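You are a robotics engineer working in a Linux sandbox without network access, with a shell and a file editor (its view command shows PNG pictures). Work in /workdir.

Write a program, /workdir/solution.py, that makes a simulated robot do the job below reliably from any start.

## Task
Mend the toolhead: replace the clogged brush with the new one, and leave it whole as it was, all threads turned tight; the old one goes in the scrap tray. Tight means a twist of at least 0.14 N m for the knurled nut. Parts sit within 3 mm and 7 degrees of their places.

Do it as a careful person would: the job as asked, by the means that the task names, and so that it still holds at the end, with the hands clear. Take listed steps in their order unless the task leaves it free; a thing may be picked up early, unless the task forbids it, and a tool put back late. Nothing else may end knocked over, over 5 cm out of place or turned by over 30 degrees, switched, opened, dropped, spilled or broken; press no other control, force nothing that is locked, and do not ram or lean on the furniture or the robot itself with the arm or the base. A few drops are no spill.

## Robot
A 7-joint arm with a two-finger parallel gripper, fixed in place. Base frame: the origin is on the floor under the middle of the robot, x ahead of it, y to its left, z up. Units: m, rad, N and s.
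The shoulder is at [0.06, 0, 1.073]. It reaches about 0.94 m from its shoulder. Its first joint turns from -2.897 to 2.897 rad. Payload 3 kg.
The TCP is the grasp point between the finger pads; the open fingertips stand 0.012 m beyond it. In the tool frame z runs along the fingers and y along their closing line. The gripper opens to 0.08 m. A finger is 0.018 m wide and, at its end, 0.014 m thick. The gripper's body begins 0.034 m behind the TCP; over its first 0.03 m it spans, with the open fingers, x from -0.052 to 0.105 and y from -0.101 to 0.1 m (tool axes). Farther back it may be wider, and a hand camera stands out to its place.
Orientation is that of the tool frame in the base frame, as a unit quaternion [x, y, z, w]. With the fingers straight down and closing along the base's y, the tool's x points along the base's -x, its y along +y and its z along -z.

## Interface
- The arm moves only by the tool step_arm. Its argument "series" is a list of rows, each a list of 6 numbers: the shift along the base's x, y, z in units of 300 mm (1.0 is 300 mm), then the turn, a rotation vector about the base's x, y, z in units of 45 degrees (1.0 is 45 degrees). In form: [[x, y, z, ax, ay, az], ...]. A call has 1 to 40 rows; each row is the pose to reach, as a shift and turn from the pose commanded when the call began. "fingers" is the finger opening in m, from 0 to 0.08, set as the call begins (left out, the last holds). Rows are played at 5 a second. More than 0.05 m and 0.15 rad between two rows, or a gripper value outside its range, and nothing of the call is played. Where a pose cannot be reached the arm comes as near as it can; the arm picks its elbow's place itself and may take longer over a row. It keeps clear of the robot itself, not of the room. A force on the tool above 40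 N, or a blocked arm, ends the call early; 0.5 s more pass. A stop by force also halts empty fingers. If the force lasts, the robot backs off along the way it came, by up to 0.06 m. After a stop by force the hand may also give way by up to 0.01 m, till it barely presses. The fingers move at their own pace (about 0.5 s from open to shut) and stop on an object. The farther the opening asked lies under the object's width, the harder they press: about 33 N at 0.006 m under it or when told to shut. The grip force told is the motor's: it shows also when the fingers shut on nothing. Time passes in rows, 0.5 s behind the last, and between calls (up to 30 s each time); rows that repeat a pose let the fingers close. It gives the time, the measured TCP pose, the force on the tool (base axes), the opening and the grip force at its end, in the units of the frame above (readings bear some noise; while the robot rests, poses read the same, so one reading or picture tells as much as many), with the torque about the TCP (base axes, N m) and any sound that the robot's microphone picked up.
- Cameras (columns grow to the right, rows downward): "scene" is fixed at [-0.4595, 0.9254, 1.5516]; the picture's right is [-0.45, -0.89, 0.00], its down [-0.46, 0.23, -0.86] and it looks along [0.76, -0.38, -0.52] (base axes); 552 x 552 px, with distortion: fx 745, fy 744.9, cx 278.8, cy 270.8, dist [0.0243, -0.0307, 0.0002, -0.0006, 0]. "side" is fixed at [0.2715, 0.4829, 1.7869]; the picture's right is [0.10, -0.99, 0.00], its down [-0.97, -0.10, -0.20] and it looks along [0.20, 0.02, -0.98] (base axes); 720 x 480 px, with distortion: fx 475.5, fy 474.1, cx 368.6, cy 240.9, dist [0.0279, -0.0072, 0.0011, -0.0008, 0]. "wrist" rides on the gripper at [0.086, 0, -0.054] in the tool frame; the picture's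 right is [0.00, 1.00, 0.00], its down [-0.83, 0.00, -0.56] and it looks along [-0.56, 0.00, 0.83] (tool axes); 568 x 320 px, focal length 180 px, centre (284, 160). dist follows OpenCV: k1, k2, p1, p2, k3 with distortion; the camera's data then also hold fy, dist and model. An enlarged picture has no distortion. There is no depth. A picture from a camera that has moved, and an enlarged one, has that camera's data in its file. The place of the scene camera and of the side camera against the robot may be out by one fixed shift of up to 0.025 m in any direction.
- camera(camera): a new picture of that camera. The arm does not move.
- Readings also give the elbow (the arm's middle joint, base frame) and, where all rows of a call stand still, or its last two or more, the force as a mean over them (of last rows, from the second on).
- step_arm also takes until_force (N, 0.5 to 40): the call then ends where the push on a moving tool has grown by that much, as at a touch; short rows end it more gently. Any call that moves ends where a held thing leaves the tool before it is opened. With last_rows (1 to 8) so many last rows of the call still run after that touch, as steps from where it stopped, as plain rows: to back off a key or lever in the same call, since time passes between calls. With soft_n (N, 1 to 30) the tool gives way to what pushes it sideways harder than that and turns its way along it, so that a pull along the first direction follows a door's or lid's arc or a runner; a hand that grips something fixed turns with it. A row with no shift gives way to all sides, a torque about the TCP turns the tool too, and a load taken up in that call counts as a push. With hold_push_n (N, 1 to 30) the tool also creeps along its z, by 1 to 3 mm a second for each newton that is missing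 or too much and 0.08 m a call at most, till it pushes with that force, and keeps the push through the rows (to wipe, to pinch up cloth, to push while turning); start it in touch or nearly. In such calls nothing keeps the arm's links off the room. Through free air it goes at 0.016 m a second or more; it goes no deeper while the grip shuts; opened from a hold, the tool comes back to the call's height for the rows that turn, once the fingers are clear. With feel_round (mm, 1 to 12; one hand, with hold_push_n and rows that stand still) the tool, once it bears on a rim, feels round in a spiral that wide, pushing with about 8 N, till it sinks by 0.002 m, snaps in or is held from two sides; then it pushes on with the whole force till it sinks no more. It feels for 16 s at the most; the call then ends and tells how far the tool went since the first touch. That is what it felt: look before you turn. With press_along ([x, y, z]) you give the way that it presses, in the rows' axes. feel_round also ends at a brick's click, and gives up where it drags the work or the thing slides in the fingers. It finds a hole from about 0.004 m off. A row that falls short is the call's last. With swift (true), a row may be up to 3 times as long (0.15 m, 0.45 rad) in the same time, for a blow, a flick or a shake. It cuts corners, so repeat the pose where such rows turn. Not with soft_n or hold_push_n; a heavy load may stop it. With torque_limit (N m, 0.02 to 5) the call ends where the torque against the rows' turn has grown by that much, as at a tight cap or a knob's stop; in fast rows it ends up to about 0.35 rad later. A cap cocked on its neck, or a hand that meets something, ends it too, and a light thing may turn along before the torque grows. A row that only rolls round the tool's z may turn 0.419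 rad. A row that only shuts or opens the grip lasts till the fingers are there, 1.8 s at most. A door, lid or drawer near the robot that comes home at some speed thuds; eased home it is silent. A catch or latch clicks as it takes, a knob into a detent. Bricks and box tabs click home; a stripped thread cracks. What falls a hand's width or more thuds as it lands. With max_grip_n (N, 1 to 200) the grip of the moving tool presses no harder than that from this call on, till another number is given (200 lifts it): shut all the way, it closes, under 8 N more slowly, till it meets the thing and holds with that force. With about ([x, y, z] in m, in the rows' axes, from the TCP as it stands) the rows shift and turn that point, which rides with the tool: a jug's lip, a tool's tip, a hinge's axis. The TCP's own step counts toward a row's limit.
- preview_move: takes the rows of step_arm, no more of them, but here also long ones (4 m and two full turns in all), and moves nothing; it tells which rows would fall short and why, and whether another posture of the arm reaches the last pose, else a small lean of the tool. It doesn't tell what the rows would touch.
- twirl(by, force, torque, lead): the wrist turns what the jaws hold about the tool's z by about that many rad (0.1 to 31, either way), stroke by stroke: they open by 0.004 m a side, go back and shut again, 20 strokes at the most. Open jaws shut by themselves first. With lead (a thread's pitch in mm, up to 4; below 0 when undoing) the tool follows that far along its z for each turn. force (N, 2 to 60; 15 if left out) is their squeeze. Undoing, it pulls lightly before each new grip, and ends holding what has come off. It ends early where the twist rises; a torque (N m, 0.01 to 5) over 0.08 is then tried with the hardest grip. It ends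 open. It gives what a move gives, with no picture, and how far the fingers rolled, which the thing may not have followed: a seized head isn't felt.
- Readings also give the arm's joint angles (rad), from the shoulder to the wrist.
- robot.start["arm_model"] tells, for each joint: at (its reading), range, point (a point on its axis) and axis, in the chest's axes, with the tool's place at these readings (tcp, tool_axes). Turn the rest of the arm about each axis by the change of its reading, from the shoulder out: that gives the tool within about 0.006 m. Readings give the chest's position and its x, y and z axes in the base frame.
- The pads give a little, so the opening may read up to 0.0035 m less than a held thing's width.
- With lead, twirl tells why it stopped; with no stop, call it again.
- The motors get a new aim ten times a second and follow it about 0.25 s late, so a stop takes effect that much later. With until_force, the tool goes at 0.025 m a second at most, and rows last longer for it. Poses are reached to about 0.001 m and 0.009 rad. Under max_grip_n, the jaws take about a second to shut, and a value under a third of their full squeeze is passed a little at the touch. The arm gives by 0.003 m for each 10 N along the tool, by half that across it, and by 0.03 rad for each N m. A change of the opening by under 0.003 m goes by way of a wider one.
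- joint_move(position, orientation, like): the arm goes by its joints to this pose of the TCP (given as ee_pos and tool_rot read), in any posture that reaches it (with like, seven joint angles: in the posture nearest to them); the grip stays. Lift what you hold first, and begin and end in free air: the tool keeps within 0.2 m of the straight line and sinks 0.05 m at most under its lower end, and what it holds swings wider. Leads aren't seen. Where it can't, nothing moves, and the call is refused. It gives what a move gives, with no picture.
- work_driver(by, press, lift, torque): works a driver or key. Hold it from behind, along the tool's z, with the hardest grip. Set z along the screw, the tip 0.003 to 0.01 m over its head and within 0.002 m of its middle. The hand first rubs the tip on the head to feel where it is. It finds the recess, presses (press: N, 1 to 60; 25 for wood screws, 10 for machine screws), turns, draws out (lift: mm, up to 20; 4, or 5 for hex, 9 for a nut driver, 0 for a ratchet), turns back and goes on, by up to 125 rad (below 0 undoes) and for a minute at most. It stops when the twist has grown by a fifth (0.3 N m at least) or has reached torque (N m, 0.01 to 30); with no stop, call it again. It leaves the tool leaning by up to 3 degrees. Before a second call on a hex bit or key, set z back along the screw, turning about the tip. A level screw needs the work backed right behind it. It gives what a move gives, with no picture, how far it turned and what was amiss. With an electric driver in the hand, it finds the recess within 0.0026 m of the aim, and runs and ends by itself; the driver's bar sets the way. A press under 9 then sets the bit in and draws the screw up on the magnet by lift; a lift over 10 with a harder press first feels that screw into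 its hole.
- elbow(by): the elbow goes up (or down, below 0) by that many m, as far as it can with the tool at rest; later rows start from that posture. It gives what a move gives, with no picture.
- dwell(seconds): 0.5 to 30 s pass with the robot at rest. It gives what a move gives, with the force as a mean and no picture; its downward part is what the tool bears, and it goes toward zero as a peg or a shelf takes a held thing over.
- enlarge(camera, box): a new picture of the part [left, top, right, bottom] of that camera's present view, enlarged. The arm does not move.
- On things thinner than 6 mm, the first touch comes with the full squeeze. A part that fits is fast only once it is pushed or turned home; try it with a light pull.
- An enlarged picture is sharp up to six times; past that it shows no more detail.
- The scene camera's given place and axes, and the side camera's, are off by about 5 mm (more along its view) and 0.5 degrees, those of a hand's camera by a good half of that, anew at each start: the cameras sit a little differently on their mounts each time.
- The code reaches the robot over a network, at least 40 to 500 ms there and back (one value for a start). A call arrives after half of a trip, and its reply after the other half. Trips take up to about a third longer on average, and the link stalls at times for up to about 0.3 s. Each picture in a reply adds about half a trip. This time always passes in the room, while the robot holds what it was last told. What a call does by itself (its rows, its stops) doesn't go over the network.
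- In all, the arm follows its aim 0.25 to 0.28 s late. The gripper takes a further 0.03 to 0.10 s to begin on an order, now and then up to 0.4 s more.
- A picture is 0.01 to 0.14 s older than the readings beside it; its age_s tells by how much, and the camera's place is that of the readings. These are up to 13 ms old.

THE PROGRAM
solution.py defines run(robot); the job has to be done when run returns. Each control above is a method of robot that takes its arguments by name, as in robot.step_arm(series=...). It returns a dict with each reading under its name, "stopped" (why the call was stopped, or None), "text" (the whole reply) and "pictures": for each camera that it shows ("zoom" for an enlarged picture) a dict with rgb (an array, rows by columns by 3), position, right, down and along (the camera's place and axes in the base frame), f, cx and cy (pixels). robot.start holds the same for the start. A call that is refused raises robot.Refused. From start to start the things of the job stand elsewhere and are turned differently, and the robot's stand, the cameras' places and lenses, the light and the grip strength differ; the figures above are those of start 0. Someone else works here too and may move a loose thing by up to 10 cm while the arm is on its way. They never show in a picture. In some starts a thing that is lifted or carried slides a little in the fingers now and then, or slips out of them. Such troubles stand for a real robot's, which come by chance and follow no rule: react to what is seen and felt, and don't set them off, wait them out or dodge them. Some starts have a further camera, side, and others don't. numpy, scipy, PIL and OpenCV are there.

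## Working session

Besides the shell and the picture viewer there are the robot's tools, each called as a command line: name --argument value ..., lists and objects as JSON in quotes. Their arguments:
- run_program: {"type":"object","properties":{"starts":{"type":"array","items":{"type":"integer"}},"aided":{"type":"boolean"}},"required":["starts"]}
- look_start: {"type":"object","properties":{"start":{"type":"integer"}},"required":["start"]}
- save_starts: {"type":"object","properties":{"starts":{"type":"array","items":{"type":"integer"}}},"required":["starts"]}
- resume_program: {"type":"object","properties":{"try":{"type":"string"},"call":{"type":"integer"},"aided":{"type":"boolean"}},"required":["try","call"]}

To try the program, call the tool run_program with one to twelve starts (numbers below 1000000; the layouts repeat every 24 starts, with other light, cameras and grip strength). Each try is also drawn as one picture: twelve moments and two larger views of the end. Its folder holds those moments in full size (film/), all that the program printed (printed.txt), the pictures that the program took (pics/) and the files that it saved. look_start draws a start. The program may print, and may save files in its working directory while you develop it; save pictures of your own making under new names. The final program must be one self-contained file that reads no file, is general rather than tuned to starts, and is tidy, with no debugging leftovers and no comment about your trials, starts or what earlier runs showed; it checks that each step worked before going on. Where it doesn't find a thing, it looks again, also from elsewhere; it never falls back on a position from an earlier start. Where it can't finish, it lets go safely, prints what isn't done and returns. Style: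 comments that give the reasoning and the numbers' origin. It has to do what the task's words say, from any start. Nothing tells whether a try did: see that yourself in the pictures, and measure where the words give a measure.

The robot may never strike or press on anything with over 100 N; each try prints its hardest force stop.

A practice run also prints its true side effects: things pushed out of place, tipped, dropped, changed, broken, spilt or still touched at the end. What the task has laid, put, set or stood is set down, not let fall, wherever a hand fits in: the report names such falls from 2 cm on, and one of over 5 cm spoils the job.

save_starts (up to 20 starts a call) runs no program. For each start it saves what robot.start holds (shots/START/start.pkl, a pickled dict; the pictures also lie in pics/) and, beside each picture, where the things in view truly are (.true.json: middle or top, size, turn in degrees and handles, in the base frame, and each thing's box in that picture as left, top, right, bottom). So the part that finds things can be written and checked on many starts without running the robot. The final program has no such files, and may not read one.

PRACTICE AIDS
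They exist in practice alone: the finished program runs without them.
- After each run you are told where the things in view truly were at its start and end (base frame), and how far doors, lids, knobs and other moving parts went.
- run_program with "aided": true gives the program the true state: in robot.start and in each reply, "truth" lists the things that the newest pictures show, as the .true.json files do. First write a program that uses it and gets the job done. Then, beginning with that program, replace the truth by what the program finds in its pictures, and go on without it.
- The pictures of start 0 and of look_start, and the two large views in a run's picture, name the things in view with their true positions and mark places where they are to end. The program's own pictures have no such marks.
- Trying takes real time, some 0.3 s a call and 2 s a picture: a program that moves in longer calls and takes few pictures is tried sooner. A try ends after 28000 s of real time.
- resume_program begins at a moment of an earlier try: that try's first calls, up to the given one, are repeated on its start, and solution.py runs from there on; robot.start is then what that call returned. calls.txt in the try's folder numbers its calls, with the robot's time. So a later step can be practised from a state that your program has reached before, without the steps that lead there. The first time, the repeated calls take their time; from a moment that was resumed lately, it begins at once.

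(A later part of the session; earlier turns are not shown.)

```bash
cd /workdir && cat src/job.py
```

```text
# ---------------------------------------------------------------------------------------------
# The job
# ---------------------------------------------------------------------------------------------

PARTS = ("cap", "nut", "rings", "old brush", "new brush")


class Job:
    def __init__(self, robot):
        self.robot, self.arm = robot, Arm(robot)
        self.places = {}        # where each thing is believed to stand
        self.name = None        # the part in the fingers,
        self.held = None        # its pose in the tool frame,
        self.shape = None       # and its shape with whatever rides on it
        self.table = None

    # ----- finding things -----

    def survey(self):
        """Maps the table from above and finds the dock, the tray and the block."""
        arm, scene = self.arm, self.robot.start["pictures"]["scene"]
        # The scene camera points at the work, which gives the first bearing to look in.
        eye, along = np.array(scene["position"]), np.array(scene["along"])
        ahead = arm.bearing(eye + along * (arm.shoulder[2] - 0.3 - eye[2]) / along[2])
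        height = arm.shoulder[2] + 0.05
        arm.move(at_height(arm.stance, max(height, arm.pose.p[2])))
        views = []
        for bearings in ((-0.36, 0, 0.36), (0.7, 0.18, -0.18, -0.7), (-1.1, -1.5, 1.1, 1.5)):
            for bearing in ahead + np.array(bearings):
                point = [*(arm.shoulder + 0.55 * heading(bearing))[:2], height]
                arm.move(stance(point, (ahead + bearing) / 2, 0.3), pace=0.04)
                views.append(arm.view())
            table = self.table = Table(views, arm.shoulder)
            # The things show as islands in the bare table.
            spots = table.spots(table.top & (table.to_clutter < 0.012) & ndimage.binary_dilation(table.bare, iterations=16))
            self.places = {}
            for name in OBLONG:
                pose, score = search(views, name, spots, table.CELL)
                if score > 0.3:
                    self.places[name] = fit_standing(views, SHAPES[name], pose, 8 * MM, oblong=True)[0]
            if len(self.places) == len(OBLONG):
                return
        raise Trouble("not found on the table: " + ", ".join(n for n in OBLONG if n not in self.places))

    def measure_toolhead(self):
        """Looks at the dock from all round, which gives its place, the table's height and the camera's error."""
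        arm, table, dock = self.arm, self.table, self.places["dock"]
        bearing = arm.bearing(dock.p)
        views = []
        # Yaw, tilt and height over the table. Two heights and a strong lean pin down the camera's depth.
        for yaw, tilt, height in ((0.0, 0.0, 0.33), (-0.9, 0.0, 0.22), (0.7, 0.0, 0.22), (2.2, 0.0, 0.22),
                                  (3.1, 0.8, 0.25), (2.6, 0.3, 0.38)):
            s = self.vantage(stance(dock.p + height * UP, bearing + yaw, tilt))
            while arm.slack(s) < 0.005:
                s[:3] -= 0.01 * heading(bearing)
            arm.move(s, pace=0.04)
            arm.settle(arm.stance)
            views.append(arm.view(np.vstack(rims(DOCK, dock)) * 1.25 - 0.25 * dock.p))
        table.views.append(arm.view())
        dock, arm.error, support = calibrate(views, dock)
        if support < 0.6:
            raise Trouble("the dock could not be measured")
        table.z = dock.p[2]
        for view in table.views:
            view.camera = view.given.varied(arm.error)
        for name in ("tray", "block"):
            rough = standing(*self.places[name].p[:2], table.z, self.places[name].yaw)
            self.places[name] = fit_standing(table.views, SHAPES[name], rough, 20 * MM, oblong=True)[0]
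        self.places["dock"] = dock
        for name in ("cap", "nut", "rings", "old brush"):
            self.places[name] = self.seat(name)
        block = self.places["block"]
        holes = [Pose(block.out([side * BLOCK_HOLE, 0, BLOCK_SEAT])) for side in (1, -1)]
        scores = [sum(scan(view, BRUSH[1:], [hole], grid(3 * MM, MM), MM).max() for view in table.views) for hole in holes]
        self.places["new brush"] = holes[int(np.argmax(scores))]
        table.update(self.bodies())

    def seat(self, name):
        return Pose(self.places["dock"].p + SEAT[name] * UP)

    def bodies(self, without=()):
        return [(SHAPES[name], pose) for name, pose in self.places.items() if name not in without]

    def in_hand(self):
        return [(self.shape, self.arm.pose * self.held)] if self.name else []

    def together(self, name):
        """The things that stand on or in one another with this one, itself included."""
        here = self.places[name].p
        return [n for n, pose in self.places.items() if np.hypot(*(pose.p - here)[:2]) < BLOCK_HOLE + 4 * MM]

    def glance(self):
        """Checks the loose things in view, since someone may have moved them. Tells whether one has moved."""
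        view, moved = self.arm.view(), False
        for name in ("block", "tray", "cap", "nut"):
            if name not in self.places or "dock" in self.together(name):
                continue
            old = self.places[name]
            if match(view, SHAPES[name], old, 2 * MM, self.in_hand())[4] > 0.5:
                continue
            spots = old.p + grid(0.13, 4 * MM)
            pose, score = search([view], name, spots[self.table.at(self.table.to_edge, spots) > 0])
            if score < 0.3:
                continue
            pose, support = fit_standing([view], SHAPES[name], pose, 6 * MM, name in OBLONG, self.in_hand())
            if support > 0.5:
                self.relocate(name, pose)
                moved |= np.linalg.norm(pose.p - old.p) > 5 * MM
        return moved

    def relocate(self, name, pose):
        """Notes a thing's new place. What stands in the block goes with it."""
        old = self.places[name]
        if name == "block":
            pose = standing(*pose.p, old.yaw + wrap(2 * (pose.yaw - old.yaw)) / 2)
            for rider in self.together(name):
                if rider in ("new brush", "rings"):
                    self.places[rider] = Pose(pose.out(old.into(self.places[rider].p)))
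        self.places[name] = pose

    def measure(self, name, shape=None, within=6 * MM):
        """Measures an upright thing in an enlarged picture. Tells whether it is there."""
        shape, pose = shape or SHAPES[name], self.places[name]
        view = self.arm.view(np.vstack([np.vstack(rims(shape, pose.moved(d))) for d in grid(within, within)]))
        others = self.in_hand() + self.bodies([name])
        found, support = fit_standing([view], shape, pose, within, name in OBLONG, others)
        if support > SURE:
            self.relocate(name, found)
        return support > SURE

    def measure_held(self):
        """Sees how the part lies in the fingers now."""
        points = np.vstack(rims(self.shape, self.arm.pose * self.held))
        view = self.arm.view(np.vstack([points + d for d in 7 * MM * np.vstack([np.eye(3), -np.eye(3)])]))
        held, support = fit_held(view, self.shape, self.held)
        if support > SURE:
            self.held = held
        return support > SURE

    # ----- choosing stances and ways -----

    def board_gaps(self, points):
        """The gap to the tall things (the leaflet, 0.27 m high): if they were upright, and as it leans back."""
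        height = points[:, 2] - self.table.z
        gap = self.table.at(self.table.to_tall, points) + 2 * np.maximum(height - 0.27, 0)
        return gap.min(), (gap + 0.4 * height).min()

    def best_yaw(self, stance_for, ignore):
        """Of the stances that stance_for(yaw) gives, the one with most room and reach: (cost, stance)."""
        arm = self.arm
        tops = np.vstack([r[len(r) // 2::2] for shape, pose in self.bodies(ignore) for r in rims(shape, pose)])
        bearing = arm.bearing(stance_for(0.0, False)[:3])
        best = (np.inf, None)
        for yaw in bearing + arm.YAWS:
            s = stance_for(yaw, True)
            if s is None:
                continue
            slack = min(arm.slack(s), arm.slack(at_height(s, self.table.z + 0.27)))
            if slack < 0:
                continue
            points = tool_at(s).out(HAND)
            upright, leaning = self.board_gaps(points)
            apart = points[:, None] - tops[np.hypot(*(tops - s[:3])[:, :2].T) < 0.3]
            apart[..., 2] = np.maximum(apart[..., 2], 0)
            gap = min(np.linalg.norm(apart, axis=2).min(initial=1), leaning)
            # 3 cm of room and of reach are plenty; among such stances the shortest turn wins.
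            lack = np.maximum(np.array([0.03 - gap, 0.3 * (0.04 - upright), 0.6 * (0.03 - slack)]), 0) / 0.01
            cost = lack @ lack + 0.05 * abs(yaw - arm.stance[3])
            if cost < best[0]:
                best = (cost, s)
        return best

    def plan(self, point, tilts, ignore, then=None):
        """The best stance with the TCP at point. then: (point, ignore) that the same tilt must serve next."""
        options = []
        for tilt in tilts:
            cost, s = self.best_yaw(lambda yaw, _: stance(point, yaw, tilt), ignore)
            if then:
                cost += self.best_yaw(lambda yaw, _: stance(then[0], yaw, tilt), then[1])[0]
            options.append((cost + abs(tilt - tilts[0]), s))
        cost, s = min(options, key=lambda option: option[0])
        if not np.isfinite(cost):
            raise Trouble("a thing is out of reach")
        return s

    def aloft(self, s):
        """The stance, raised till the hand and its load pass 2 cm over every known thing."""
        tool = tool_at(s)
        lowest = np.vstack([tool.out(HAND), *(rims(self.shape, tool * self.held) if self.name else [])])[:, 2].min()
        highest = max(np.vstack(rims(shape, pose))[:, 2].max() for shape, pose in self.bodies())
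        return at_height(s, s[2] + highest + 0.02 - lowest)

    @staticmethod
    def vantage(s):
        """A leaning hand has its fingers in the camera's way, so it looks from a little behind."""
        return np.r_[s[:3] + 0.085 * np.sin(max(s[4], 0)) * heading(s[3]), s[3:]]

    def travel(self, goal):
        """Rises, goes over everything and ends aloft over goal; nearer to the robot where need be."""
        arm = self.arm
        z = max(self.aloft(arm.stance + k * (goal - arm.stance))[2] for k in (0, 0.5, 1))
        start, end = at_height(arm.stance, max(z, arm.pose.p[2])), at_height(goal, z)

        def drawn_in(s, radius):
            out = (s[:3] - arm.shoulder)[:2]
            return np.r_[arm.shoulder[:2] + out * min(1, radius / np.linalg.norm(out)), s[2:]]

        def margin(route):
            steps = [a + k * (b - a) for a, b in zip(route, route[1:]) for k in np.linspace(0, 1, 13)]
            least = min(arm.slack(s) for s in (start, end))
            return min(min(arm.slack(s) - min(least, 0.01) + MM,
                           self.board_gaps(np.vstack([tool_at(s).out(HAND), *self.load_points(s)]))[1] - 0.025)
                       for s in steps)

        routes = [[start, drawn_in(start, r), drawn_in(end, r), end] for r in (1.0, 0.7, 0.62, 0.54)]
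        route = max(routes, key=lambda r: min(margin(r), 0))
        for s in route:
            if np.abs(s - arm.stance).max() > 4 * MM:
                arm.move(s)
        if z - self.aloft(goal)[2] > 0.02:
            arm.move(self.aloft(goal))

    def load_points(self, s):
        return rims(self.shape, tool_at(s) * self.held) if self.name else []

    def approach(self, planner):
        """Goes to look at the stance that planner gives, and plans anew while things turn out to have moved."""
        for _ in range(5):
            goal = planner()
            self.travel(self.vantage(goal))
            if not self.glance():
                return goal
        raise Trouble("the things keep moving")

    def parking(self, name):
        """A bare spot in easy reach, far enough from everything for the hand (0.145 m round) to work."""
        table, arm = self.table, self.arm
        spots = table.spots((table.to_clutter > 0.04) & (table.to_edge > 0.05))
        spots = spots[np.abs(np.linalg.norm((spots - arm.shoulder)[:, :2], axis=1) - 0.56) < 0.16]
        if len(spots) == 0:
            raise Trouble("no room on the table")
        room = 0.21 if name == "cap" else 0.14
        cost = np.linalg.norm(spots - self.places["dock"].p, axis=1)
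        for other, pose in self.places.items():
            wanted = 0.19 if other in ("tray", "cap") else room
            cost += 8 * np.maximum(wanted - np.linalg.norm((spots - pose.p)[:, :2], axis=1), 0)
        cost += 5 * np.maximum(0.13 - table.at(table.to_edge, spots), 0)
        cost += 8 * np.maximum(0.15 - table.at(table.to_tall, spots), 0)
        return spots[cost.argmin()]

    # ----- taking and putting -----

    def grip(self, name, goal, opening, width, shape=None):
        """Comes down over a part with the fingers that far open, and shuts them on its width."""
        arm = self.arm
        arm.fingers(opening)
        arm.settle(at_height(goal, arm.pose.p[2]))
        if arm.slide(goal, stride=0.015) and arm.pose.p[2] - goal[2] > 4 * MM:
            raise Trouble(f"the hand met something above the {name}")
        arm.settle(at_height(goal, max(goal[2], arm.pose.p[2] - MM)))
        self.shut(name, width, shape)

    def shut(self, name, width, shape=None):
        arm = self.arm
        arm.fingers(0.0)
        # The pads give by up to 3.5 mm.
        if not -4 * MM < arm.opening - width < 3 * MM:
            raise Trouble(f"the fingers missed the {name}")
        self.hold(name, shape)

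    def hold(self, name, shape=None):
        pose = self.places.pop(name)
        held = self.arm.pose.inverse() * pose
        held.p[1] = 0      # the fingers centre it between them
        self.name, self.shape, self.held = name, shape or SHAPES[name], held
        self.arm.carrying = True

    def lift(self, clear):
        """Draws the part straight up: carefully till its foot is at the height clear, then aloft."""
        arm = self.arm
        top = self.aloft(arm.stance)
        free = at_height(top, min(top[2], arm.pose.p[2] + clear - (arm.pose * self.held).p[2]))
        if arm.slide(free, force=6, stride=0.012):
            raise Trouble(f"the {self.name} is caught")
        arm.move(top)

    def upright(self, foot, yaw):
        """The stance that stands the held part upright with its foot there."""
        tilt = np.arctan2(self.held.axis[0], -self.held.axis[2])
        return stance(foot - tool_at(stance([0, 0, 0], yaw, tilt)).R @ self.held.p, yaw, tilt)

    def plan_upright(self, foot, ignore):
        cost, s = self.best_yaw(lambda yaw, _: self.upright(foot, yaw), ignore)
        if s is None:
            raise Trouble(f"the {self.name}'s place is out of reach")
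        return s

    def lower(self, foot, mouth):
        """Lowers the held part toward foot, lining it up first just over the height mouth.

        Gives how far above that foot it came to rest.
        """
        arm, yaw = self.arm, self.arm.stance[3]
        self.measure_held()
        goal = self.upright(foot, yaw)
        arm.settle(at_height(goal, arm.pose.p[2]))
        over = at_height(goal, goal[2] + mouth + 8 * MM - foot[2])
        if over[2] < arm.pose.p[2] - 0.02:
            arm.slide(over, stride=0.06)
            self.measure_held()
            goal = self.upright(foot, yaw)
            over = at_height(goal, goal[2] + mouth + 8 * MM - foot[2])
        arm.settle(over)
        arm.slide(at_height(goal, goal[2] - 6 * MM), stride=6 * MM)
        return arm.pose.p[2] - goal[2]

    def let_go(self, pose, opening):
        """Opens the fingers, notes the part's place and rises."""
        self.arm.fingers(opening)
        self.places[self.name], self.name = pose, None
        self.arm.move(self.aloft(self.arm.stance), pace=0.015)

    def park(self, opening):
        """Stands the held part on the table."""
        name = self.name
        self.approach(lambda: self.plan_upright(self.parking(name), ()))
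        foot = (self.arm.pose * self.held).p * [1, 1, 0] + self.table.z * UP
        if self.lower(foot, self.table.z) > 8 * MM:
            raise Trouble(f"the {name} met something above the table")
        self.let_go(Pose(foot), opening)
        if not self.measure(name):
            raise Trouble(f"the {name} does not stand where it was put")

    def take(self, name, height, tilts, opening, width, then=None, shape=None):
        """Finds an upright part and grips it that high over its foot."""
        def planner():
            return self.plan(self.places[name].p + height * UP, tilts, self.together(name), then)

        goal = self.approach(planner)
        if not self.measure(name, shape):
            raise Trouble(f"the {name} is not where it should be")
        self.grip(name, stance(self.places[name].p + height * UP, *goal[3:]), opening, width, shape)

    # ----- the steps -----

    def cap_off(self):
        arm = self.arm
        self.take("cap", 91 * MM, (0, 0.3), 0.07, 44 * MM)
        # A straight pull would lift the whole toolhead out of its dock; a small twist pops the cap.
        for twist in (0.2, -0.4, 0.5):
            arm.move(arm.stance + [0, 0, 0, twist, 0])
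            if "pop" in str(arm.reply.get("heard")):
                break
        self.lift(self.seat("old brush").p[2] + top_of(BRUSH))
        self.park(0.07)

    def nut_stance(self):
        """Upright over the nut, the palm (34 mm behind the TCP) 2.5 mm clear of the brush's tip."""
        point = self.seat("old brush").p + (124 - 34 + 2.5) * MM * UP
        return stance(point, self.arm.bearing(point) + 0.8, 0)

    def nut_off(self):
        arm = self.arm
        goal = self.approach(self.nut_stance)
        self.measure("nut")
        self.grip("nut", goal, 0.05, 32 * MM)
        self.places["nut"], self.name, arm.carrying = self.seat("nut"), None, False
        for _ in range(4):
            reply = arm.read(self.robot.twirl(by=-12, force=25, torque=0.5, lead=-1.5))
            if "come off" in (reply["stopped"] or ""):
                break
        else:
            raise Trouble("the nut does not come off")
        # It is now held by its very top; let it rest on the thread and take it deeper.
        self.places["nut"] = self.seat("nut").moved(6 * MM * UP)
        arm.fingers(0.045)
        self.grip("nut", np.r_[goal[:3], arm.stance[3], 0], 0.045, 32 * MM)
        self.lift(self.seat("old brush").p[2] + top_of(BRUSH))
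        self.park(0.05)

    def move_rings(self):
        # An upright hand meets the brush's tip before it reaches the lower ring; leaning 50 degrees, it holds both.
        self.take("rings", 12 * MM, (0.87,), 0.04, 21 * MM)
        self.lift(self.seat("old brush").p[2] + top_of(BRUSH))
        self.approach(lambda: self.plan_upright(self.places["new brush"].p + RINGS_ON_BRUSH * UP, self.together("block")))
        self.measure("block")
        if not self.measure("new brush", BRUSH[1:]):
            raise Trouble("the new brush is not in its block")
        brush = self.places["new brush"].p
        if self.lower(brush + RINGS_ON_BRUSH * UP, brush[2] + top_of(BRUSH)) > 8 * MM:
            raise Trouble("the rings do not go down the new brush")
        self.let_go(Pose(brush + RINGS_ON_BRUSH * UP), 0.035)

    def scrap_old_brush(self):
        arm = self.arm
        # Taken with the hand leaning back, it lies nearly level once the hand leans forward.
        self.take("old brush", 90 * MM, (-0.78, -0.65), 0.03, 8 * MM, shape=BRUSH[1:])
        self.shape = BRUSH
        self.lift(self.table.z + top_of(DOCK))
        self.measure_held()

        def laid(yaw, strict):
            tray = self.places["tray"]
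            if strict and abs(np.sin(yaw - tray.yaw)) > 0.55:
                return None
            tilt = self.upright(tray.p, yaw)[4] + np.radians(80)
            middle = tool_at(stance([0, 0, 0], yaw, tilt)).R @ self.held.out([0, 0, 62 * MM])
            return stance(tray.p + 0.017 * UP - middle, yaw, tilt)

        def planner():
            s = self.best_yaw(laid, ("tray",))[1]
            if s is None:
                raise Trouble("the tray is out of reach")
            return s

        yaw = self.approach(planner)[3]
        self.measure("tray", within=8 * MM)
        self.measure_held()
        goal = laid(yaw, False)
        arm.settle(at_height(goal, arm.pose.p[2]))
        arm.slide(at_height(goal, goal[2] + 0.03), stride=0.06)
        arm.slide(at_height(goal, goal[2] - 8 * MM), force=2.5)
        if arm.pose.p[2] - goal[2] > 0.018:
            raise Trouble("the old brush does not get down into the tray")
        self.let_go(arm.pose * self.held, 0.025)
        del self.places["old brush"]
        self.arm.view(np.vstack(rims(TRAY, self.places["tray"])))

    def new_brush_in(self):
        loaded = BRUSH + raised(RINGS[:2], RINGS_ON_BRUSH / MM)
        seat = self.seat("new brush")
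        self.take("new brush", 99 * MM, (0, 0.3, 0.55, 0.8), 0.03, 7 * MM, (seat.p + 99 * MM * UP, ("dock",)), loaded[1:])
        self.shape = loaded
        del self.places["rings"]
        self.lift(self.table.z + top_of(BLOCK))
        self.approach(lambda: self.plan_upright(seat.p, ("dock",)))
        self.measure("dock")
        seat = self.seat("new brush")
        if self.lower(seat.p, self.table.z + top_of(DOCK)) > 5 * MM:
            raise Trouble("the new brush does not go into the toolhead")
        self.places["rings"] = self.seat("rings")
        self.let_go(seat, 0.03)
        self.measure("rings")

    def nut_on(self):
        arm = self.arm
        head = self.together("dock")
        self.take("nut", 46 * MM, (0, 0.3), 0.055, 32 * MM)
        self.lift(self.table.z)
        self.approach(lambda: self.plan_upright(self.seat("nut").p, head))
        self.measure("dock")
        start = self.seat("nut").moved(6 * MM * UP)
        if self.lower(start.p, self.seat("new brush").p[2] + top_of(BRUSH)) > 4 * MM:
            raise Trouble("the nut does not get down to its thread")
        arm.fingers(0.045)
        self.places["nut"], self.name = start, None
        arm.settle(np.r_[self.nut_stance()[:3], arm.stance[3], 0])
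        for _ in range(4):
            reply = arm.read(self.robot.twirl(by=12, force=20, torque=0.23, lead=1.5))
            if reply["stopped"]:
                break
        self.places["nut"] = self.seat("nut")
        arm.move(self.aloft(arm.stance), pace=0.015)
        self.measure("nut")

    def cap_on(self):
        arm = self.arm
        head = self.together("dock")
        self.take("cap", 91 * MM, (0, 0.3, 0.55), 0.07, 44 * MM)
        self.lift(self.table.z)
        self.approach(lambda: self.plan_upright(self.seat("cap").p, head))
        self.measure("dock")
        seat = self.seat("cap")
        self.lower(seat.p, self.seat("new brush").p[2] + top_of(BRUSH))
        before = arm.stance
        arm.play([[0, 0, -k * MM, 0, 0, 0] for k in range(1, 13)], until_force=20)
        arm.move(at_height(arm.stance, before[2] + 0.002), pace=0.003)
        arm.load()
        arm.move(at_height(arm.stance, before[2] + 0.008), pace=0.003)
        arm.load()
        arm.slide(at_height(arm.stance, before[2] - 0.01))
        self.let_go(seat, 0.07)
        self.measure("cap")


def run(robot):
    job = Job(robot)
    steps = [job.survey, job.measure_toolhead, job.cap_off, job.nut_off, job.move_rings, job.scrap_old_brush,
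             job.new_brush_in, job.nut_on, job.cap_on]
    for step in steps:
        step()
```

```bash
cd /workdir && cat src/hooks.py && cat dev.py && ls runs && cat runs/020_start2/log.txt
```

```text
# ======================= DEV HOOKS =======================
import pickle, time, traceback, sys, os
np.set_printoptions(precision=4, suppress=True, linewidth=220)
LOG = []; SHEET = []; TRUTH = {}; NAMES = {'cap':'storage cap','nut':'knurled nut','old brush':'clogged brush','new brush':'new brush','block':'brush block','tray':'scrap tray','dock':'toolhead body','rings':'rubber buffer'}
class Spy:
    def __init__(s, robot): s._r = robot; s.start = robot.start; s.Refused = robot.Refused; s.n = 0; s.t = 0
    def __getattr__(s, name):
        f = getattr(s._r, name)
        def g(**k):
            r = f(**k); s.n += 1; s.t = r.get('t', s.t)
            for t in r.get('truth') or []:
                if 'centre' in t or t['name'] not in TRUTH or 'centre' not in TRUTH[t['name']]: TRUTH[t['name']] = t
            st = r.get('stopped'); extra = {q: r[q] for q in r if q in ('heard', 'fingers rolled', 'strokes') or q.startswith('out of')}
            if st or extra or name in ('twirl', 'dwell'):
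                print('   #%d %s p=%s w=%.4f/%s F=%s' % (s.n, name, r.get('ee_pos'), r.get('grip_width', 0), r.get('grip_force'), r.get('mean force', r.get('ft_force'))), (st or '').replace('the force on the tool changed by as much as was asked', 'TOUCH').split('; the commanded')[0][:150], extra or '')
            return r
        return g
_vinit = View.__init__
def _vi(s, picture, opening, error):
    _vinit(s, picture, opening, error); s.src = ({k: picture[k] for k in ('rgb', 'position', 'right', 'down', 'along', 'f', 'cx', 'cy')}, opening); s.no = SPY.n
View.__init__ = _vi
def _draw(view, shape, pose, tag, others=()):
    im = np.clip(view.rgb, 0, 255).astype('u1').copy()
    if pose is not None:
        for p in outline(view, shape, pose, others)[2]: cv2.circle(im, tuple(np.round(p * 16).astype(int)), 8, (255, 255, 0), -1, cv2.LINE_AA, 4)
    cv2.putText(im, '%d %s' % (view.no, tag), (3, 16), 0, .55, (255, 255, 255), 1, cv2.LINE_AA); SHEET.append(im)
def _terr(name, pose):
    t = TRUTH.get(NAMES[name])
    if not t or 'centre' not in t: return ''
    mid = {'dock': .043}.get(name, top_of(SHAPES[name]) / 2 if name != 'rings' else .006)
    return 'err %s tilt %s' % (((pose.out([0, 0, mid]) - t['centre']) * 1e3).round(1), t.get('tilt'))
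LAST = {}
_fs, _fh, _se = fit_standing, fit_held, search
def fit_standing(views, shape, pose, within, oblong=False, others=()):
    r = _fs(views, shape, pose, within, oblong, others); LAST['fit'] = (views, shape, pose, within, oblong, others, r); return r
def fit_held(view, shape, held):
    r = _fh(view, shape, held); LAST['held'] = (view, shape, held, r); return r
def _pk(o):
    if isinstance(o, View): return ('view', o.src[0], o.src[1], o.camera.p, o.camera.R, o.no)
    if isinstance(o, Pose): return ('pose', o.p, o.R)
    if isinstance(o, Piece): return ('piece', o.__dict__)
    if isinstance(o, (list, tuple)): return [_pk(x) for x in o]
    if isinstance(o, dict): return {k: _pk(v) for k, v in o.items()}
    return o
def _wrap(cls, name, after):
    f = getattr(cls, name)
    def g(s, *a, **k):
        r = f(s, *a, **k); after(s, r, *a, **k); return r
    setattr(cls, name, g)
def _a_measure(s, r, name, *a, **k):
    views, shape, pose, within, ob, others, (P, sup) = LAST['fit']
    print('  #%d measure %s sup %.2f d=%s' % (SPY.n, name, sup, ((P.p - pose.p) * 1e3).round(1)), _terr(name, P))
    _draw(views[0], shape, P, '%s %.2f' % (name, sup), others); LOG.append(('measure', name, _pk(LAST['fit']), dict(TRUTH)))
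def _a_held(s, r):
    view, shape, held, (P, sup) = LAST['held']
    sw = lambda h: np.arctan2(h.axis[0], -h.axis[2])
    print('  #%d held %s sup %.2f dfoot=%s swing %.3f side %.3f' % (SPY.n, s.name, sup, ((P.p - held.p) * 1e3).round(1), sw(P) - sw(held), P.axis[1]), _terr(s.name, view.tool * P))
    _draw(view, shape, view.tool * P, 'held %s %.2f' % (s.name, sup)); LOG.append(('held', s.name, _pk(LAST['held']), dict(TRUTH)))
_view = Arm.view
def _v(s, points=None):
    v = _view(s, points); LAST['view'] = v; return v
Arm.view = _v
def _a_glance(s, r):
    errs = {n: _terr(n, p) for n, p in s.places.items() if n in ('block', 'tray', 'cap', 'nut')}
    off = {n: e for n, e in errs.items() if e and np.abs(np.array(e[5:e.index(']')].split(), float)[:2]).max() > 5}
    if r or off: print('  #%d glance moved=%s' % (SPY.n, r), off)
    LOG.append(('glance', None, _pk((LAST['view'], s.places, s.in_hand())), dict(TRUTH)))
def _a_approach(s, r, *a): print('  #%d at %s yaw %.0f (rel %.0f) tilt %.0f slack %.3f' % (SPY.n, r[:3], np.degrees(r[3]), np.degrees(r[3] - s.arm.bearing(r)), np.degrees(r[4]), s.arm.slack(r)))
def _a_lower(s, r, *a): print('  #%d lowered %s rest %.1f' % (SPY.n, s.name, r * 1e3), 'xy', ((s.arm.pose * s.held).p - a[0])[:2].round(4) * 1e3)
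def _a_hold(s, r, name, *a): print('  #%d hold %s w %.4f F %s' % (SPY.n, name, s.arm.opening, s.arm.reply['grip_force']), s.held.p)
def _a_head(s, r): print('  error', (s.arm.error * 1e3).round(1), {n: (p.p.round(4), _terr(n, p)) for n, p in s.places.items() if n in ('dock', 'tray', 'block', 'new brush')})
for _n, _f in (('measure', _a_measure), ('measure_held', _a_held), ('glance', _a_glance), ('approach', _a_approach), ('lower', _a_lower), ('hold', _a_hold), ('measure_toolhead', _a_head)): _wrap(Job, _n, _f)
def _pre(name):
    f = getattr(Job, name)
    def g(s, *a, **k):
        print('== %s call %d t %.0f real %.0f' % (name, SPY.n, SPY.t, time.time() - T0)); return f(s, *a, **k)
    g.__name__ = name; setattr(Job, name, g)
for _n in ('survey', 'measure_toolhead', 'cap_off', 'nut_off', 'move_rings', 'scrap_old_brush', 'new_brush_in', 'nut_on', 'cap_on'): _pre(_n)
_run = run
def run(robot):
    global SPY, T0
    SPY = Spy(robot); T0 = time.time()
    out = sys.stdout; sys.stdout = open('log.txt', 'w', buffering=1); last = 'END'
    try: _run(SPY)
    except Exception as e:
        traceback.print_exc(file=sys.stdout); last = 'EXC %r' % e
        try:
            for k in range(2): robot.dwell(seconds=1)
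            for c in ('wrist', 'scene'): SPY.camera(camera=c)
        except Exception: pass
    print('truth', {n: (t.get('centre'), t.get('tilt')) for n, t in TRUTH.items()}); print('real', time.time() - T0)
    sys.stdout.close(); sys.stdout = out; print(last[:200])
    pickle.dump(LOG, open('log.pkl', 'wb'))
    if SHEET:
        SHEET.extend([SHEET[0] * 0] * (-len(SHEET) % 4))
        cv2.imwrite('sheet.jpg', np.vstack([np.hstack(SHEET[i:i + 4]) for i in range(0, len(SHEET), 4)])[:, :, ::-1])
SURE = 0.3
import pickle,sys,numpy as np,cv2,json
sys.path.insert(0,'/workdir/src')
from vision import *
np.set_printoptions(precision=4, suppress=True, linewidth=200)
def data(s): return pickle.load(open(f'/workdir/runs/017_start{s}/data.pkl','rb'))
def loadpic(path):
    j=json.load(open(path[:-4]+'.json')); j['rgb']=cv2.imread(path)[:,:,::-1].copy(); return j
def draw(view,items,k=2,others=(),crop=None):
    im=cv2.resize(np.clip(view.rgb,0,255).astype('u1'),None,fx=k,fy=k,interpolation=cv2.INTER_CUBIC)
    for n,(shape,pose) in enumerate(items):
        _,_,uv,_,_=outline(view,shape,pose,others)
        for p in uv: cv2.circle(im,tuple(np.round(((p+.5)*k-.5)*16).astype(int)),14,[(255,255,0),(255,0,255),(0,255,0),(0,255,255)][n%4],-1,cv2.LINE_AA,4)
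    return im
def sheet(ims,cols,out='/tmp/v/a.png'):
    h=max(i.shape[0] for i in ims); w=max(i.shape[1] for i in ims)
    M=np.zeros((h*((len(ims)+cols-1)//cols),w*cols,3),'u1')
    for n,i in enumerate(ims): M[n//cols*h:n//cols*h+i.shape[0],n%cols*w:n%cols*w+i.shape[1]]=i
    cv2.imwrite(out,M[:,:,::-1])
exec(open('/workdir/src/shapes.py').read())
def unpk(o):
    if isinstance(o,tuple) and o and isinstance(o[0],str):
        if o[0]=='view':
            v=View(o[1],o[2],np.zeros(6)); v.camera=Pose(o[3],o[4]); v.no=o[5]; return v
        if o[0]=='pose': return Pose(o[1],o[2])
        if o[0]=='piece': p=rod(1,0,1); p.__dict__.update(o[1]); return p
    if isinstance(o,list): return [unpk(x) for x in o]
    if isinstance(o,dict): return {k:unpk(v) for k,v in o.items()}
    return o
def log(run): return pickle.load(open(f'/workdir/runs/{run}/log.pkl','rb'))
002_start0
003_start2
004_start2
005_start2
006_start2
007_start2
008_start2
009_start2
010_start2
011_start2
012_start2
013_start2
014_start2
015_start2
016_start2
017_start0
017_start1
017_start10
017_start11
017_start2
017_start3
017_start4
017_start5
017_start6
017_start7
017_start8
017_start9
018_start2
019_start2
020_start2
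== survey call 0 t 0 real 0
== measure_toolhead call 7 t 10 real 24
  error [ 0.3  1.4  1.2 -0.1 -0.7  6.6] {'dock': (array([0.439 , 0.5089, 0.7406]), 'err [ 1.  -0.1  0.6] tilt 0'), 'tray': (array([0.5579, 0.3842, 0.7405]), 'err [-1.1  2.2  0.5] tilt 0'), 'block': (array([0.3731, 0.7045, 0.7406]), 'err [1.1 0.5 0.6] tilt 0'), 'new brush': (array([0.4072, 0.6963, 0.7446]), 'err [1.2 0.3 0.3] tilt 0')}
== cap_off call 33 t 61 real 72
  #35 at [0.439  0.5089 0.8856] yaw 198 (rel 145) tilt 0 slack 0.168
  #36 measure cap sup 0.74 d=[-0.1  0.   0. ] err [ 0.9 -0.   0.1] tilt 0
  #44 hold cap w 0.0437 F 25.2 [-0.0002  0.      0.0913]
   #45 step_arm p=[0.4395, 0.5093, 0.8857] w=0.0437/25.3 F=[-1.0, 0.7, -0.8]  {'heard': 'pop'}
   #46 step_arm p=[0.4391, 0.5094, 0.8859] w=0.0437/24.8 F=[-1.2, 0.9, -2.2] stopped in row 1: TOUCH {'heard': 'snap'}
  #59 glance moved=False {'nut': 'err [ 274.  -171.1 -120.6] tilt 0'}
  #59 at [0.1652 0.68   0.8319] yaw 206 (rel 125) tilt -0 slack 0.114
  #60 held cap sup 0.60 dfoot=[-0.7 -0.3 -0.7] swing 0.006 side 0.003 err [0.3 0.2 0.8] tilt 0
   #66 step_arm p=[0.164, 0.6796, 0.8778] w=0.0437/25.0 F=[-0.4, -0.2, -2.3] stopped in row 2: TOUCH 
   #67 step_arm p=[0.1641, 0.6797, 0.8778] w=0.0437/24.9 F=[-0.2, 1.1, -1.4] stopped in row 1: TOUCH 
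  #68 held cap sup 0.66 dfoot=[-0.1  0.   0. ] swing -0.001 side 0.002 err [0.3 0.4 0.2] tilt 0
   #69 step_arm p=[0.1652, 0.6845, 0.8689] w=0.0437/24.8 F=[-0.6, -0.6, -0.2] stopped in row 5: the force on the tool passed its limit at 40 N (the readings are from after the stop) 
Traceback (most recent call last):
  File "solution.py", line 1320, in run
    try: _run(SPY)
         ~~~~^^^^^
  File "solution.py", line 1234, in run
    step()
    ~~~~^^
  File "solution.py", line 1312, in g
    print('== %s call %d t %.0f real %.0f' % (name, SPY.n, SPY.t, time.time() - T0)); return f(s, *a, **k)
                                                                                             ~^^^^^^^^^^^^
  File "solution.py", line 1098, in cap_off
    self.park(0.07)
    ~~~~~~~~~^^^^^^
  File "solution.py", line 1071, in park
    if self.lower(foot, self.table.z) > 8 * MM:
       ~~~~~~~~~~^^^^^^^^^^^^^^^^^^^^
  File "solution.py", line 1284, in g
    r = f(s, *a, **k); after(s, r, *a, **k); return r
  File "solution.py", line 1056, in lower
    arm.settle(over)
    ~~~~~~~~~~^^^^^^
  File "solution.py", line 688, in settle
    self.move(goal, pace=0.015)
    ~~~~~~~~~^^^^^^^^^^^^^^^^^^
  File "solution.py", line 683, in move
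    self.play([self.way_to(here + (there - here) * (1 - np.cos(np.pi * k / n)) / 2) for k in range(1, n + 1)])
    ~~~~~~~~~^^^^^^^^^^^^^^^^^^^^^^^^^^^^^^^^^^^^^^^^^^^^^^^^^^^^^^^^^^^^^^^^^^^^^^^^^^^^^^^^^^^^^^^^^^^^^^^^^
  File "solution.py", line 667, in play
    raise Trouble(stopped)
<run_path>.Trouble: stopped in row 5: the force on the tool passed its limit at 40 N (the readings are from after the stop); the commanded pose is now the measured one
truth {'new brush': ([0.406, 0.696, 0.806], 0), 'knurled nut': ([0.164, 0.684, 0.826], 0), 'storage cap': ([0.164, 0.684, 0.841], 0), 'clogged brush': ([0.164, 0.685, 0.824], 0), 'scrap tray': ([0.559, 0.382, 0.755], 0), 'toolhead body': ([0.164, 0.684, 0.775], 0), 'brush block': ([0.372, 0.704, 0.766], 0), 'leaflet': ([0.708, 0.722, 0.873], 0), 'brass sleeve': ([0.164, 0.685, 0.838], 0), 'rubber buffer': ([0.438, 0.509, 0.834], 0)}
real 218.8180136680603
```

```bash
cd /workdir && for r in 003 004 005 006; do echo "=== $r"; cat runs/${r}_start2/printed.txt | cut -c1-260 | head -70; done
```

```text
=== 003
 t 3.2 p [0.4374, 0.5099, 1.0012] F [-0.2, 0.7, 0.4] T [0.01, 0.01, 0.01] w 0.0801 0.0 stop None {"joints allow a turn about the tool's z of": [1.92, -4.363]}
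t: 3.2
ee_pos: [0.4374, 0.5099, 1.0012]
tool_rot: [-0.383, 0.924, 0.0, -0.001]
ft_force: [-0.2, 0.7, 0.4]
wrist_torque: [0.01, 0.01, 0.01]
grip_width: 0.0801
grip_force: 0.0
joint angles: [0.621, 0.344, 0.346, 1.815, -0.134, 1.009, 0.236]
elbow: [0.1878, 0.1252, 1.3416]
joints allow a turn about the tool's z of: [1.92, -4.363]
chest position: [0.0, 0.0, 1.0729]
chest axes: [[1.0, 0.0001, 0.0], [-0.0001, 1.0, 0.0], [0.0, 0.0, 1.0]] []
   err mm [ 0.   0.2 -0.9] mrad [-2.6135  1.0826 -1.3552]
   err mm [ 0.   0.1 -0.8] mrad [-2.6135  1.0826 -1.3552]
   err mm [ 0.5 -0.9  0.2] mrad [ 3.0619 -7.3921 -1.3552]
   err mm [-0.7 -0.7  1.8] mrad [6.3081 0.4483 4.9532]
   err mm [ 0.7 -0.5 -1.4] mrad [-2.9301 -3.3784 -5.8158]
   err mm [ 0.2  0.7 -0.4] mrad [-5.6741  8.4727  4.9532]
 t 10.2 p [0.4382, 0.5097, 0.8846] F [0.4, 0.7, -0.1] T [0.03, -0.01, -0.02] w 0.0801 0.1 stop None {"joints allow a turn about the tool's z of": [2.443, -4.363]}
grip t 12.0 p [0.4384, 0.5096, 0.8846] F [0.1, 0.4, 0.9] T [-0.02, 0.03, 0.02] w 0.0438 25.0 stop None {'mean force': [0.25, -0.15, 0.25], "joints allow a turn about the tool's z of": [2.443, -4.363]}
up t 13.8 p [0.438, 0.51, 0.8858] F [0.4, 1.1, -2.6] T [-0.02, 0.01, 0.03] w 0.0438 25.0 stop None {'mean force': [0.03, -0.14, -2.56], "joints allow a turn about the tool's z of": [2.443, -4.363]}
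up t 15.2 p [0.4381, 0.5101, 0.887] F [0.0, -1.2, -3.0] T [-0.03, -0.02, -0.01] w 0.0438 25.2 stop None {'mean force': [0.04, 0.11, -2.7], "joints allow a turn about the tool's z of": [2.443, -4.363]}
up t 16.6 p [0.4379, 0.5104, 0.8885] F [0.5, -1.3, -3.3] T [-0.07, -0.1, -0.01] w 0.0438 25.1 stop None {'mean force': [0.68, -0.62, -2.37], "joints allow a turn about the tool's z of": [2.443, -4.363]}
up t 17.9 p [0.438, 0.5103, 0.8899] F [0.3, -0.9, -2.9] T [-0.05, -0.05, 0.01] w 0.0438 25.0 stop None {'mean force': [0.68, -0.37, -2.93], "joints allow a turn about the tool's z of": [2.443, -4.363]}
up t 19.3 p [0.4381, 0.5102, 0.8909] F [1.1, 0.3, -2.1] T [-0.05, -0.02, 0.02] w 0.0438 25.0 stop None {'mean force': [0.47, -0.41, -3.07], "joints allow a turn about the tool's z of": [2.443, -4.363]}
up t 20.7 p [0.4381, 0.5104, 0.8925] F [-0.6, 0.4, -2.1] T [0.02, 0.0, 0.03] w 0.0438 24.9 stop None {'mean force': [0.23, -0.2, -2.63], "joints allow a turn about the tool's z of": [2.443, -4.363]}
up t 22.1 p [0.4382, 0.5103, 0.894] F [0.3, 0.4, -2.2] T [-0.01, 0.0, -0.01] w 0.0438 24.7 stop None {'mean force': [0.39, 0.45, -2.4], "joints allow a turn about the tool's z of": [2.443, -4.363]}
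up t 23.4 p [0.4384, 0.5103, 0.8953] F [0.3, 0.2, -3.1] T [0.01, 0.02, 0.01] w 0.0438 24.9 stop None {'mean force': [-0.15, -0.36, -2.43], "joints allow a turn about the tool's z of": [2.443, -4.363]}
up t 24.8 p [0.4382, 0.5102, 0.8978] F [-0.1, 0.5, -2.9] T [0.03, 0.0, -0.01] w 0.0438 24.6 stop None {'mean force': [-0.26, 0.25, -2.42], "joints allow a turn about the tool's z of": [2.443, -4.363]}
up t 26.2 p [0.4382, 0.5102, 0.8987] F [0.0, 0.4, -2.1] T [0.01, -0.01, 0.02] w 0.0438 25.2 stop None {'mean force': [-0.06, 0.06, -2.8], "joints allow a turn about the tool's z of": [2.443, -4.363]}
up t 29.0 p [0.4382, 0.5091, 0.9992] F [0.8, -0.6, -3.2] T [-0.01, 0.01, -0.03] w 0.0438 25.0 stop None {"joints allow a turn about the tool's z of": [1.92, -4.363]}
{'new brush': {'name': 'new brush', 'centre': [0.406, 0.696, 0.806], 'size': [0.019, 0.019, 0.124], 'yaw': -13.0, 'tilt': 0, 'foot_top_z': [0.744, 0.868]}, 'knurled nut': {'name': 'knurled nut', 'centre': [0.438, 0.509, 0.949], 'size': [0.032, 0.032, 0.044], '
=== 004
tw t 13.4 p [0.4381, 0.5101, 0.8851] F [0.4, -0.8, 1.6] T [-0.03, -0.01, -0.02] w 0.0436 25.0 stop None {'mean force': [-0.13, -0.97, 1.93], 'heard': 'pop'}
    2.3073717325914833 {'storage cap': (-42.0, 0.85), 'toolhead body': (-44.0, 0.783)}
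tw t 14.8 p [0.4381, 0.5101, 0.8851] F [-1.5, -0.5, 2.8] T [-0.01, 0.02, 0.02] w 0.0436 24.7 stop None {'mean force': [0.21, -0.16, 2.23]}
    2.2527493850144906 {'storage cap': (-39.0, 0.85), 'toolhead body': (-44.0, 0.783)}
tw t 16.1 p [0.4382, 0.5101, 0.8851] F [0.6, -0.8, 2.6] T [0.01, 0.03, 0.01] w 0.0436 24.5 stop None {'mean force': [0.33, -0.47, 2.42]}
    2.206243751062283 {'storage cap': (-37.0, 0.85), 'toolhead body': (-44.0, 0.783)}
tw t 17.5 p [0.4382, 0.5102, 0.8851] F [0.7, -0.6, 2.4] T [-0.02, 0.01, 0.0] w 0.0436 25.0 stop None {'mean force': [0.34, -0.27, 2.59]}
    2.1561435670951314 {'storage cap': (-34.0, 0.85), 'toolhead body': (-44.0, 0.783)}
tw t 18.9 p [0.4383, 0.5101, 0.8851] F [0.9, -0.8, 2.9] T [-0.11, -0.04, -0.01] w 0.0436 25.1 stop None {'mean force': [0.67, -1.0, 3.41]}
    2.103290481077573 {'storage cap': (-31.0, 0.85), 'toolhead body': (-44.0, 0.783)}
tw t 20.2 p [0.4383, 0.5102, 0.8851] F [0.9, -0.4, 3.9] T [0.0, 0.02, 0.04] w 0.0436 25.3 stop None {'mean force': [0.12, -0.53, 3.48]}
    2.052166029707887 {'storage cap': (-28.0, 0.85), 'toolhead body': (-44.0, 0.783)}
tw t 21.6 p [0.4382, 0.5102, 0.8851] F [0.8, 0.0, 3.5] T [0.01, 0.01, 0.05] w 0.0436 25.0 stop None {'mean force': [0.24, -0.28, 2.88]}
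    2.0038373252146178 {'storage cap': (-25.0, 0.85), 'toolhead body': (-44.0, 0.783)}
tw t 23.0 p [0.4381, 0.5102, 0.8851] F [0.4, 0.1, 3.1] T [-0.02, -0.01, 0.03] w 0.0436 24.7 stop None {'mean force': [0.3, -0.33, 2.73]}
    1.9506097196633392 {'storage cap': (-22.0, 0.85), 'toolhead body': (-44.0, 0.783)}
tw t 24.4 p [0.4381, 0.5102, 0.8851] F [-0.3, -0.4, 3.3] T [-0.01, 0.04, 0.0] w 0.0436 25.4 stop None {'mean force': [0.31, -0.18, 2.99]}
    1.9073634759711817 {'storage cap': (-20.0, 0.85), 'toolhead body': (-44.0, 0.783)}
tw t 25.7 p [0.438, 0.5102, 0.8851] F [0.3, -0.3, 3.1] T [-0.02, 0.03, 0.01] w 0.0436 24.5 stop None {'mean force': [0.49, -0.37, 3.16]}
    1.8501840935884828 {'storage cap': (-16.0, 0.85), 'toolhead body': (-44.0, 0.783)}
tw t 27.1 p [0.4379, 0.5102, 0.8851] F [0.5, -0.2, 3.1] T [0.01, 0.02, -0.01] w 0.0436 24.3 stop None {'mean force': [0.48, -0.04, 3.52]}
    1.7989846768441007 {'storage cap': (-13.0, 0.85), 'toolhead body': (-44.0, 0.783)}
tw t 28.5 p [0.438, 0.51, 0.8851] F [0.6, -0.2, 3.9] T [0.01, 0.02, 0.0] w 0.0436 25.0 stop None {'mean force': [0.36, -0.51, 3.71]}
    1.7549318962262241 {'storage cap': (-11.0, 0.85), 'toolhead body': (-44.0, 0.783)}
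up t 29.9 p [0.4378, 0.5098, 0.8861] F [0.1, 0.3, 0.0] T [0.02, 0.0, 0.0] w 0.0436 24.8 stop None {'mean force': [0.14, 0.3, 0.12]}
up t 31.2 p [0.4377, 0.5099, 0.8886] F [-0.5, -0.5, -1.3] T [0.01, -0.01, 0.0] w 0.0436 24.7 stop None {'mean force': [0.09, 0.06, -0.25]}
up t 32.6 p [0.438, 0.5098, 0.8905] F [-0.4, -0.7, 0.3] T [-0.01, -0.02, -0.01] w 0.0436 24.8 stop None {'mean force': [0.11, 0.35, -0.32]}
up t 34.0 p [0.4373, 0.5107, 0.9008] F [0.5, -0.2, -0.3] T [0.02, 0.01, -0.03] w 0.0436 24.5 stop None {'mean force': [-0.31, 0.07, -0.27]}
=== 005
up t 35.6 p [0.4379, 0.5065, 1.0108] F [-0.6, -0.2, -0.4] T [0.02, 0.0, -0.02] w 0.0435 25.0 stop None {}
Traceback (most recent call last):
  File "solution.py", line 51, in run
    a.zoom('scene',[x,y,0.84],0.06)
    ~~~~~~^^^^^^^^^^^^^^^^^^^^^^^^^
  File "solution.py", line 40, in zoom
    pic=s.note(s.robot.camera(camera=cam))['pictures'][cam] if cam=='wrist' else s.robot.start['pictures'][cam]
                                                                                 ~~~~~~~~~~~~~~~~~~~~~~~~~^^^^^
KeyError: 'scene'
=== 006
up t 35.6 p [0.4379, 0.5065, 1.0108] F [-0.6, -0.2, -0.4] T [0.02, 0.0, -0.02] w 0.0435 25.0 stop None {}
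down t 42.2 p [0.2576, 0.5798, 0.8304] F [0.6, -0.2, -0.1] T [0.0, 0.02, 0.0] w 0.0435 25.0 stop stopped in row 7: the force on the tool changed by as much as was asked; the commanded pose now lies on the row's line, as far along as the tool got {'stopped in r
 t 51.4 p [0.4388, 0.5084, 0.8711] F [-0.1, 0.3, 0.3] T [0.0, 0.01, 0.0] w 0.0497 0.0 stop None {}
palm t 54.7 p [0.4374, 0.5089, 0.8597] F [0.1, 0.0, -0.1] T [-0.01, 0.0, 0.01] w 0.0497 0.0 stop stopped in row 13: the force on the tool changed by as much as was asked; the commanded pose now lies on the row's line, as far along as the tool got {'stopped in 
{'name': 'clogged brush', 'centre': [0.438, 0.509, 0.832], 'size': [0.019, 0.019, 0.124], 'yaw': -44.0, 'tilt': 0, 'foot_top_z': [0.77, 0.894]}
```

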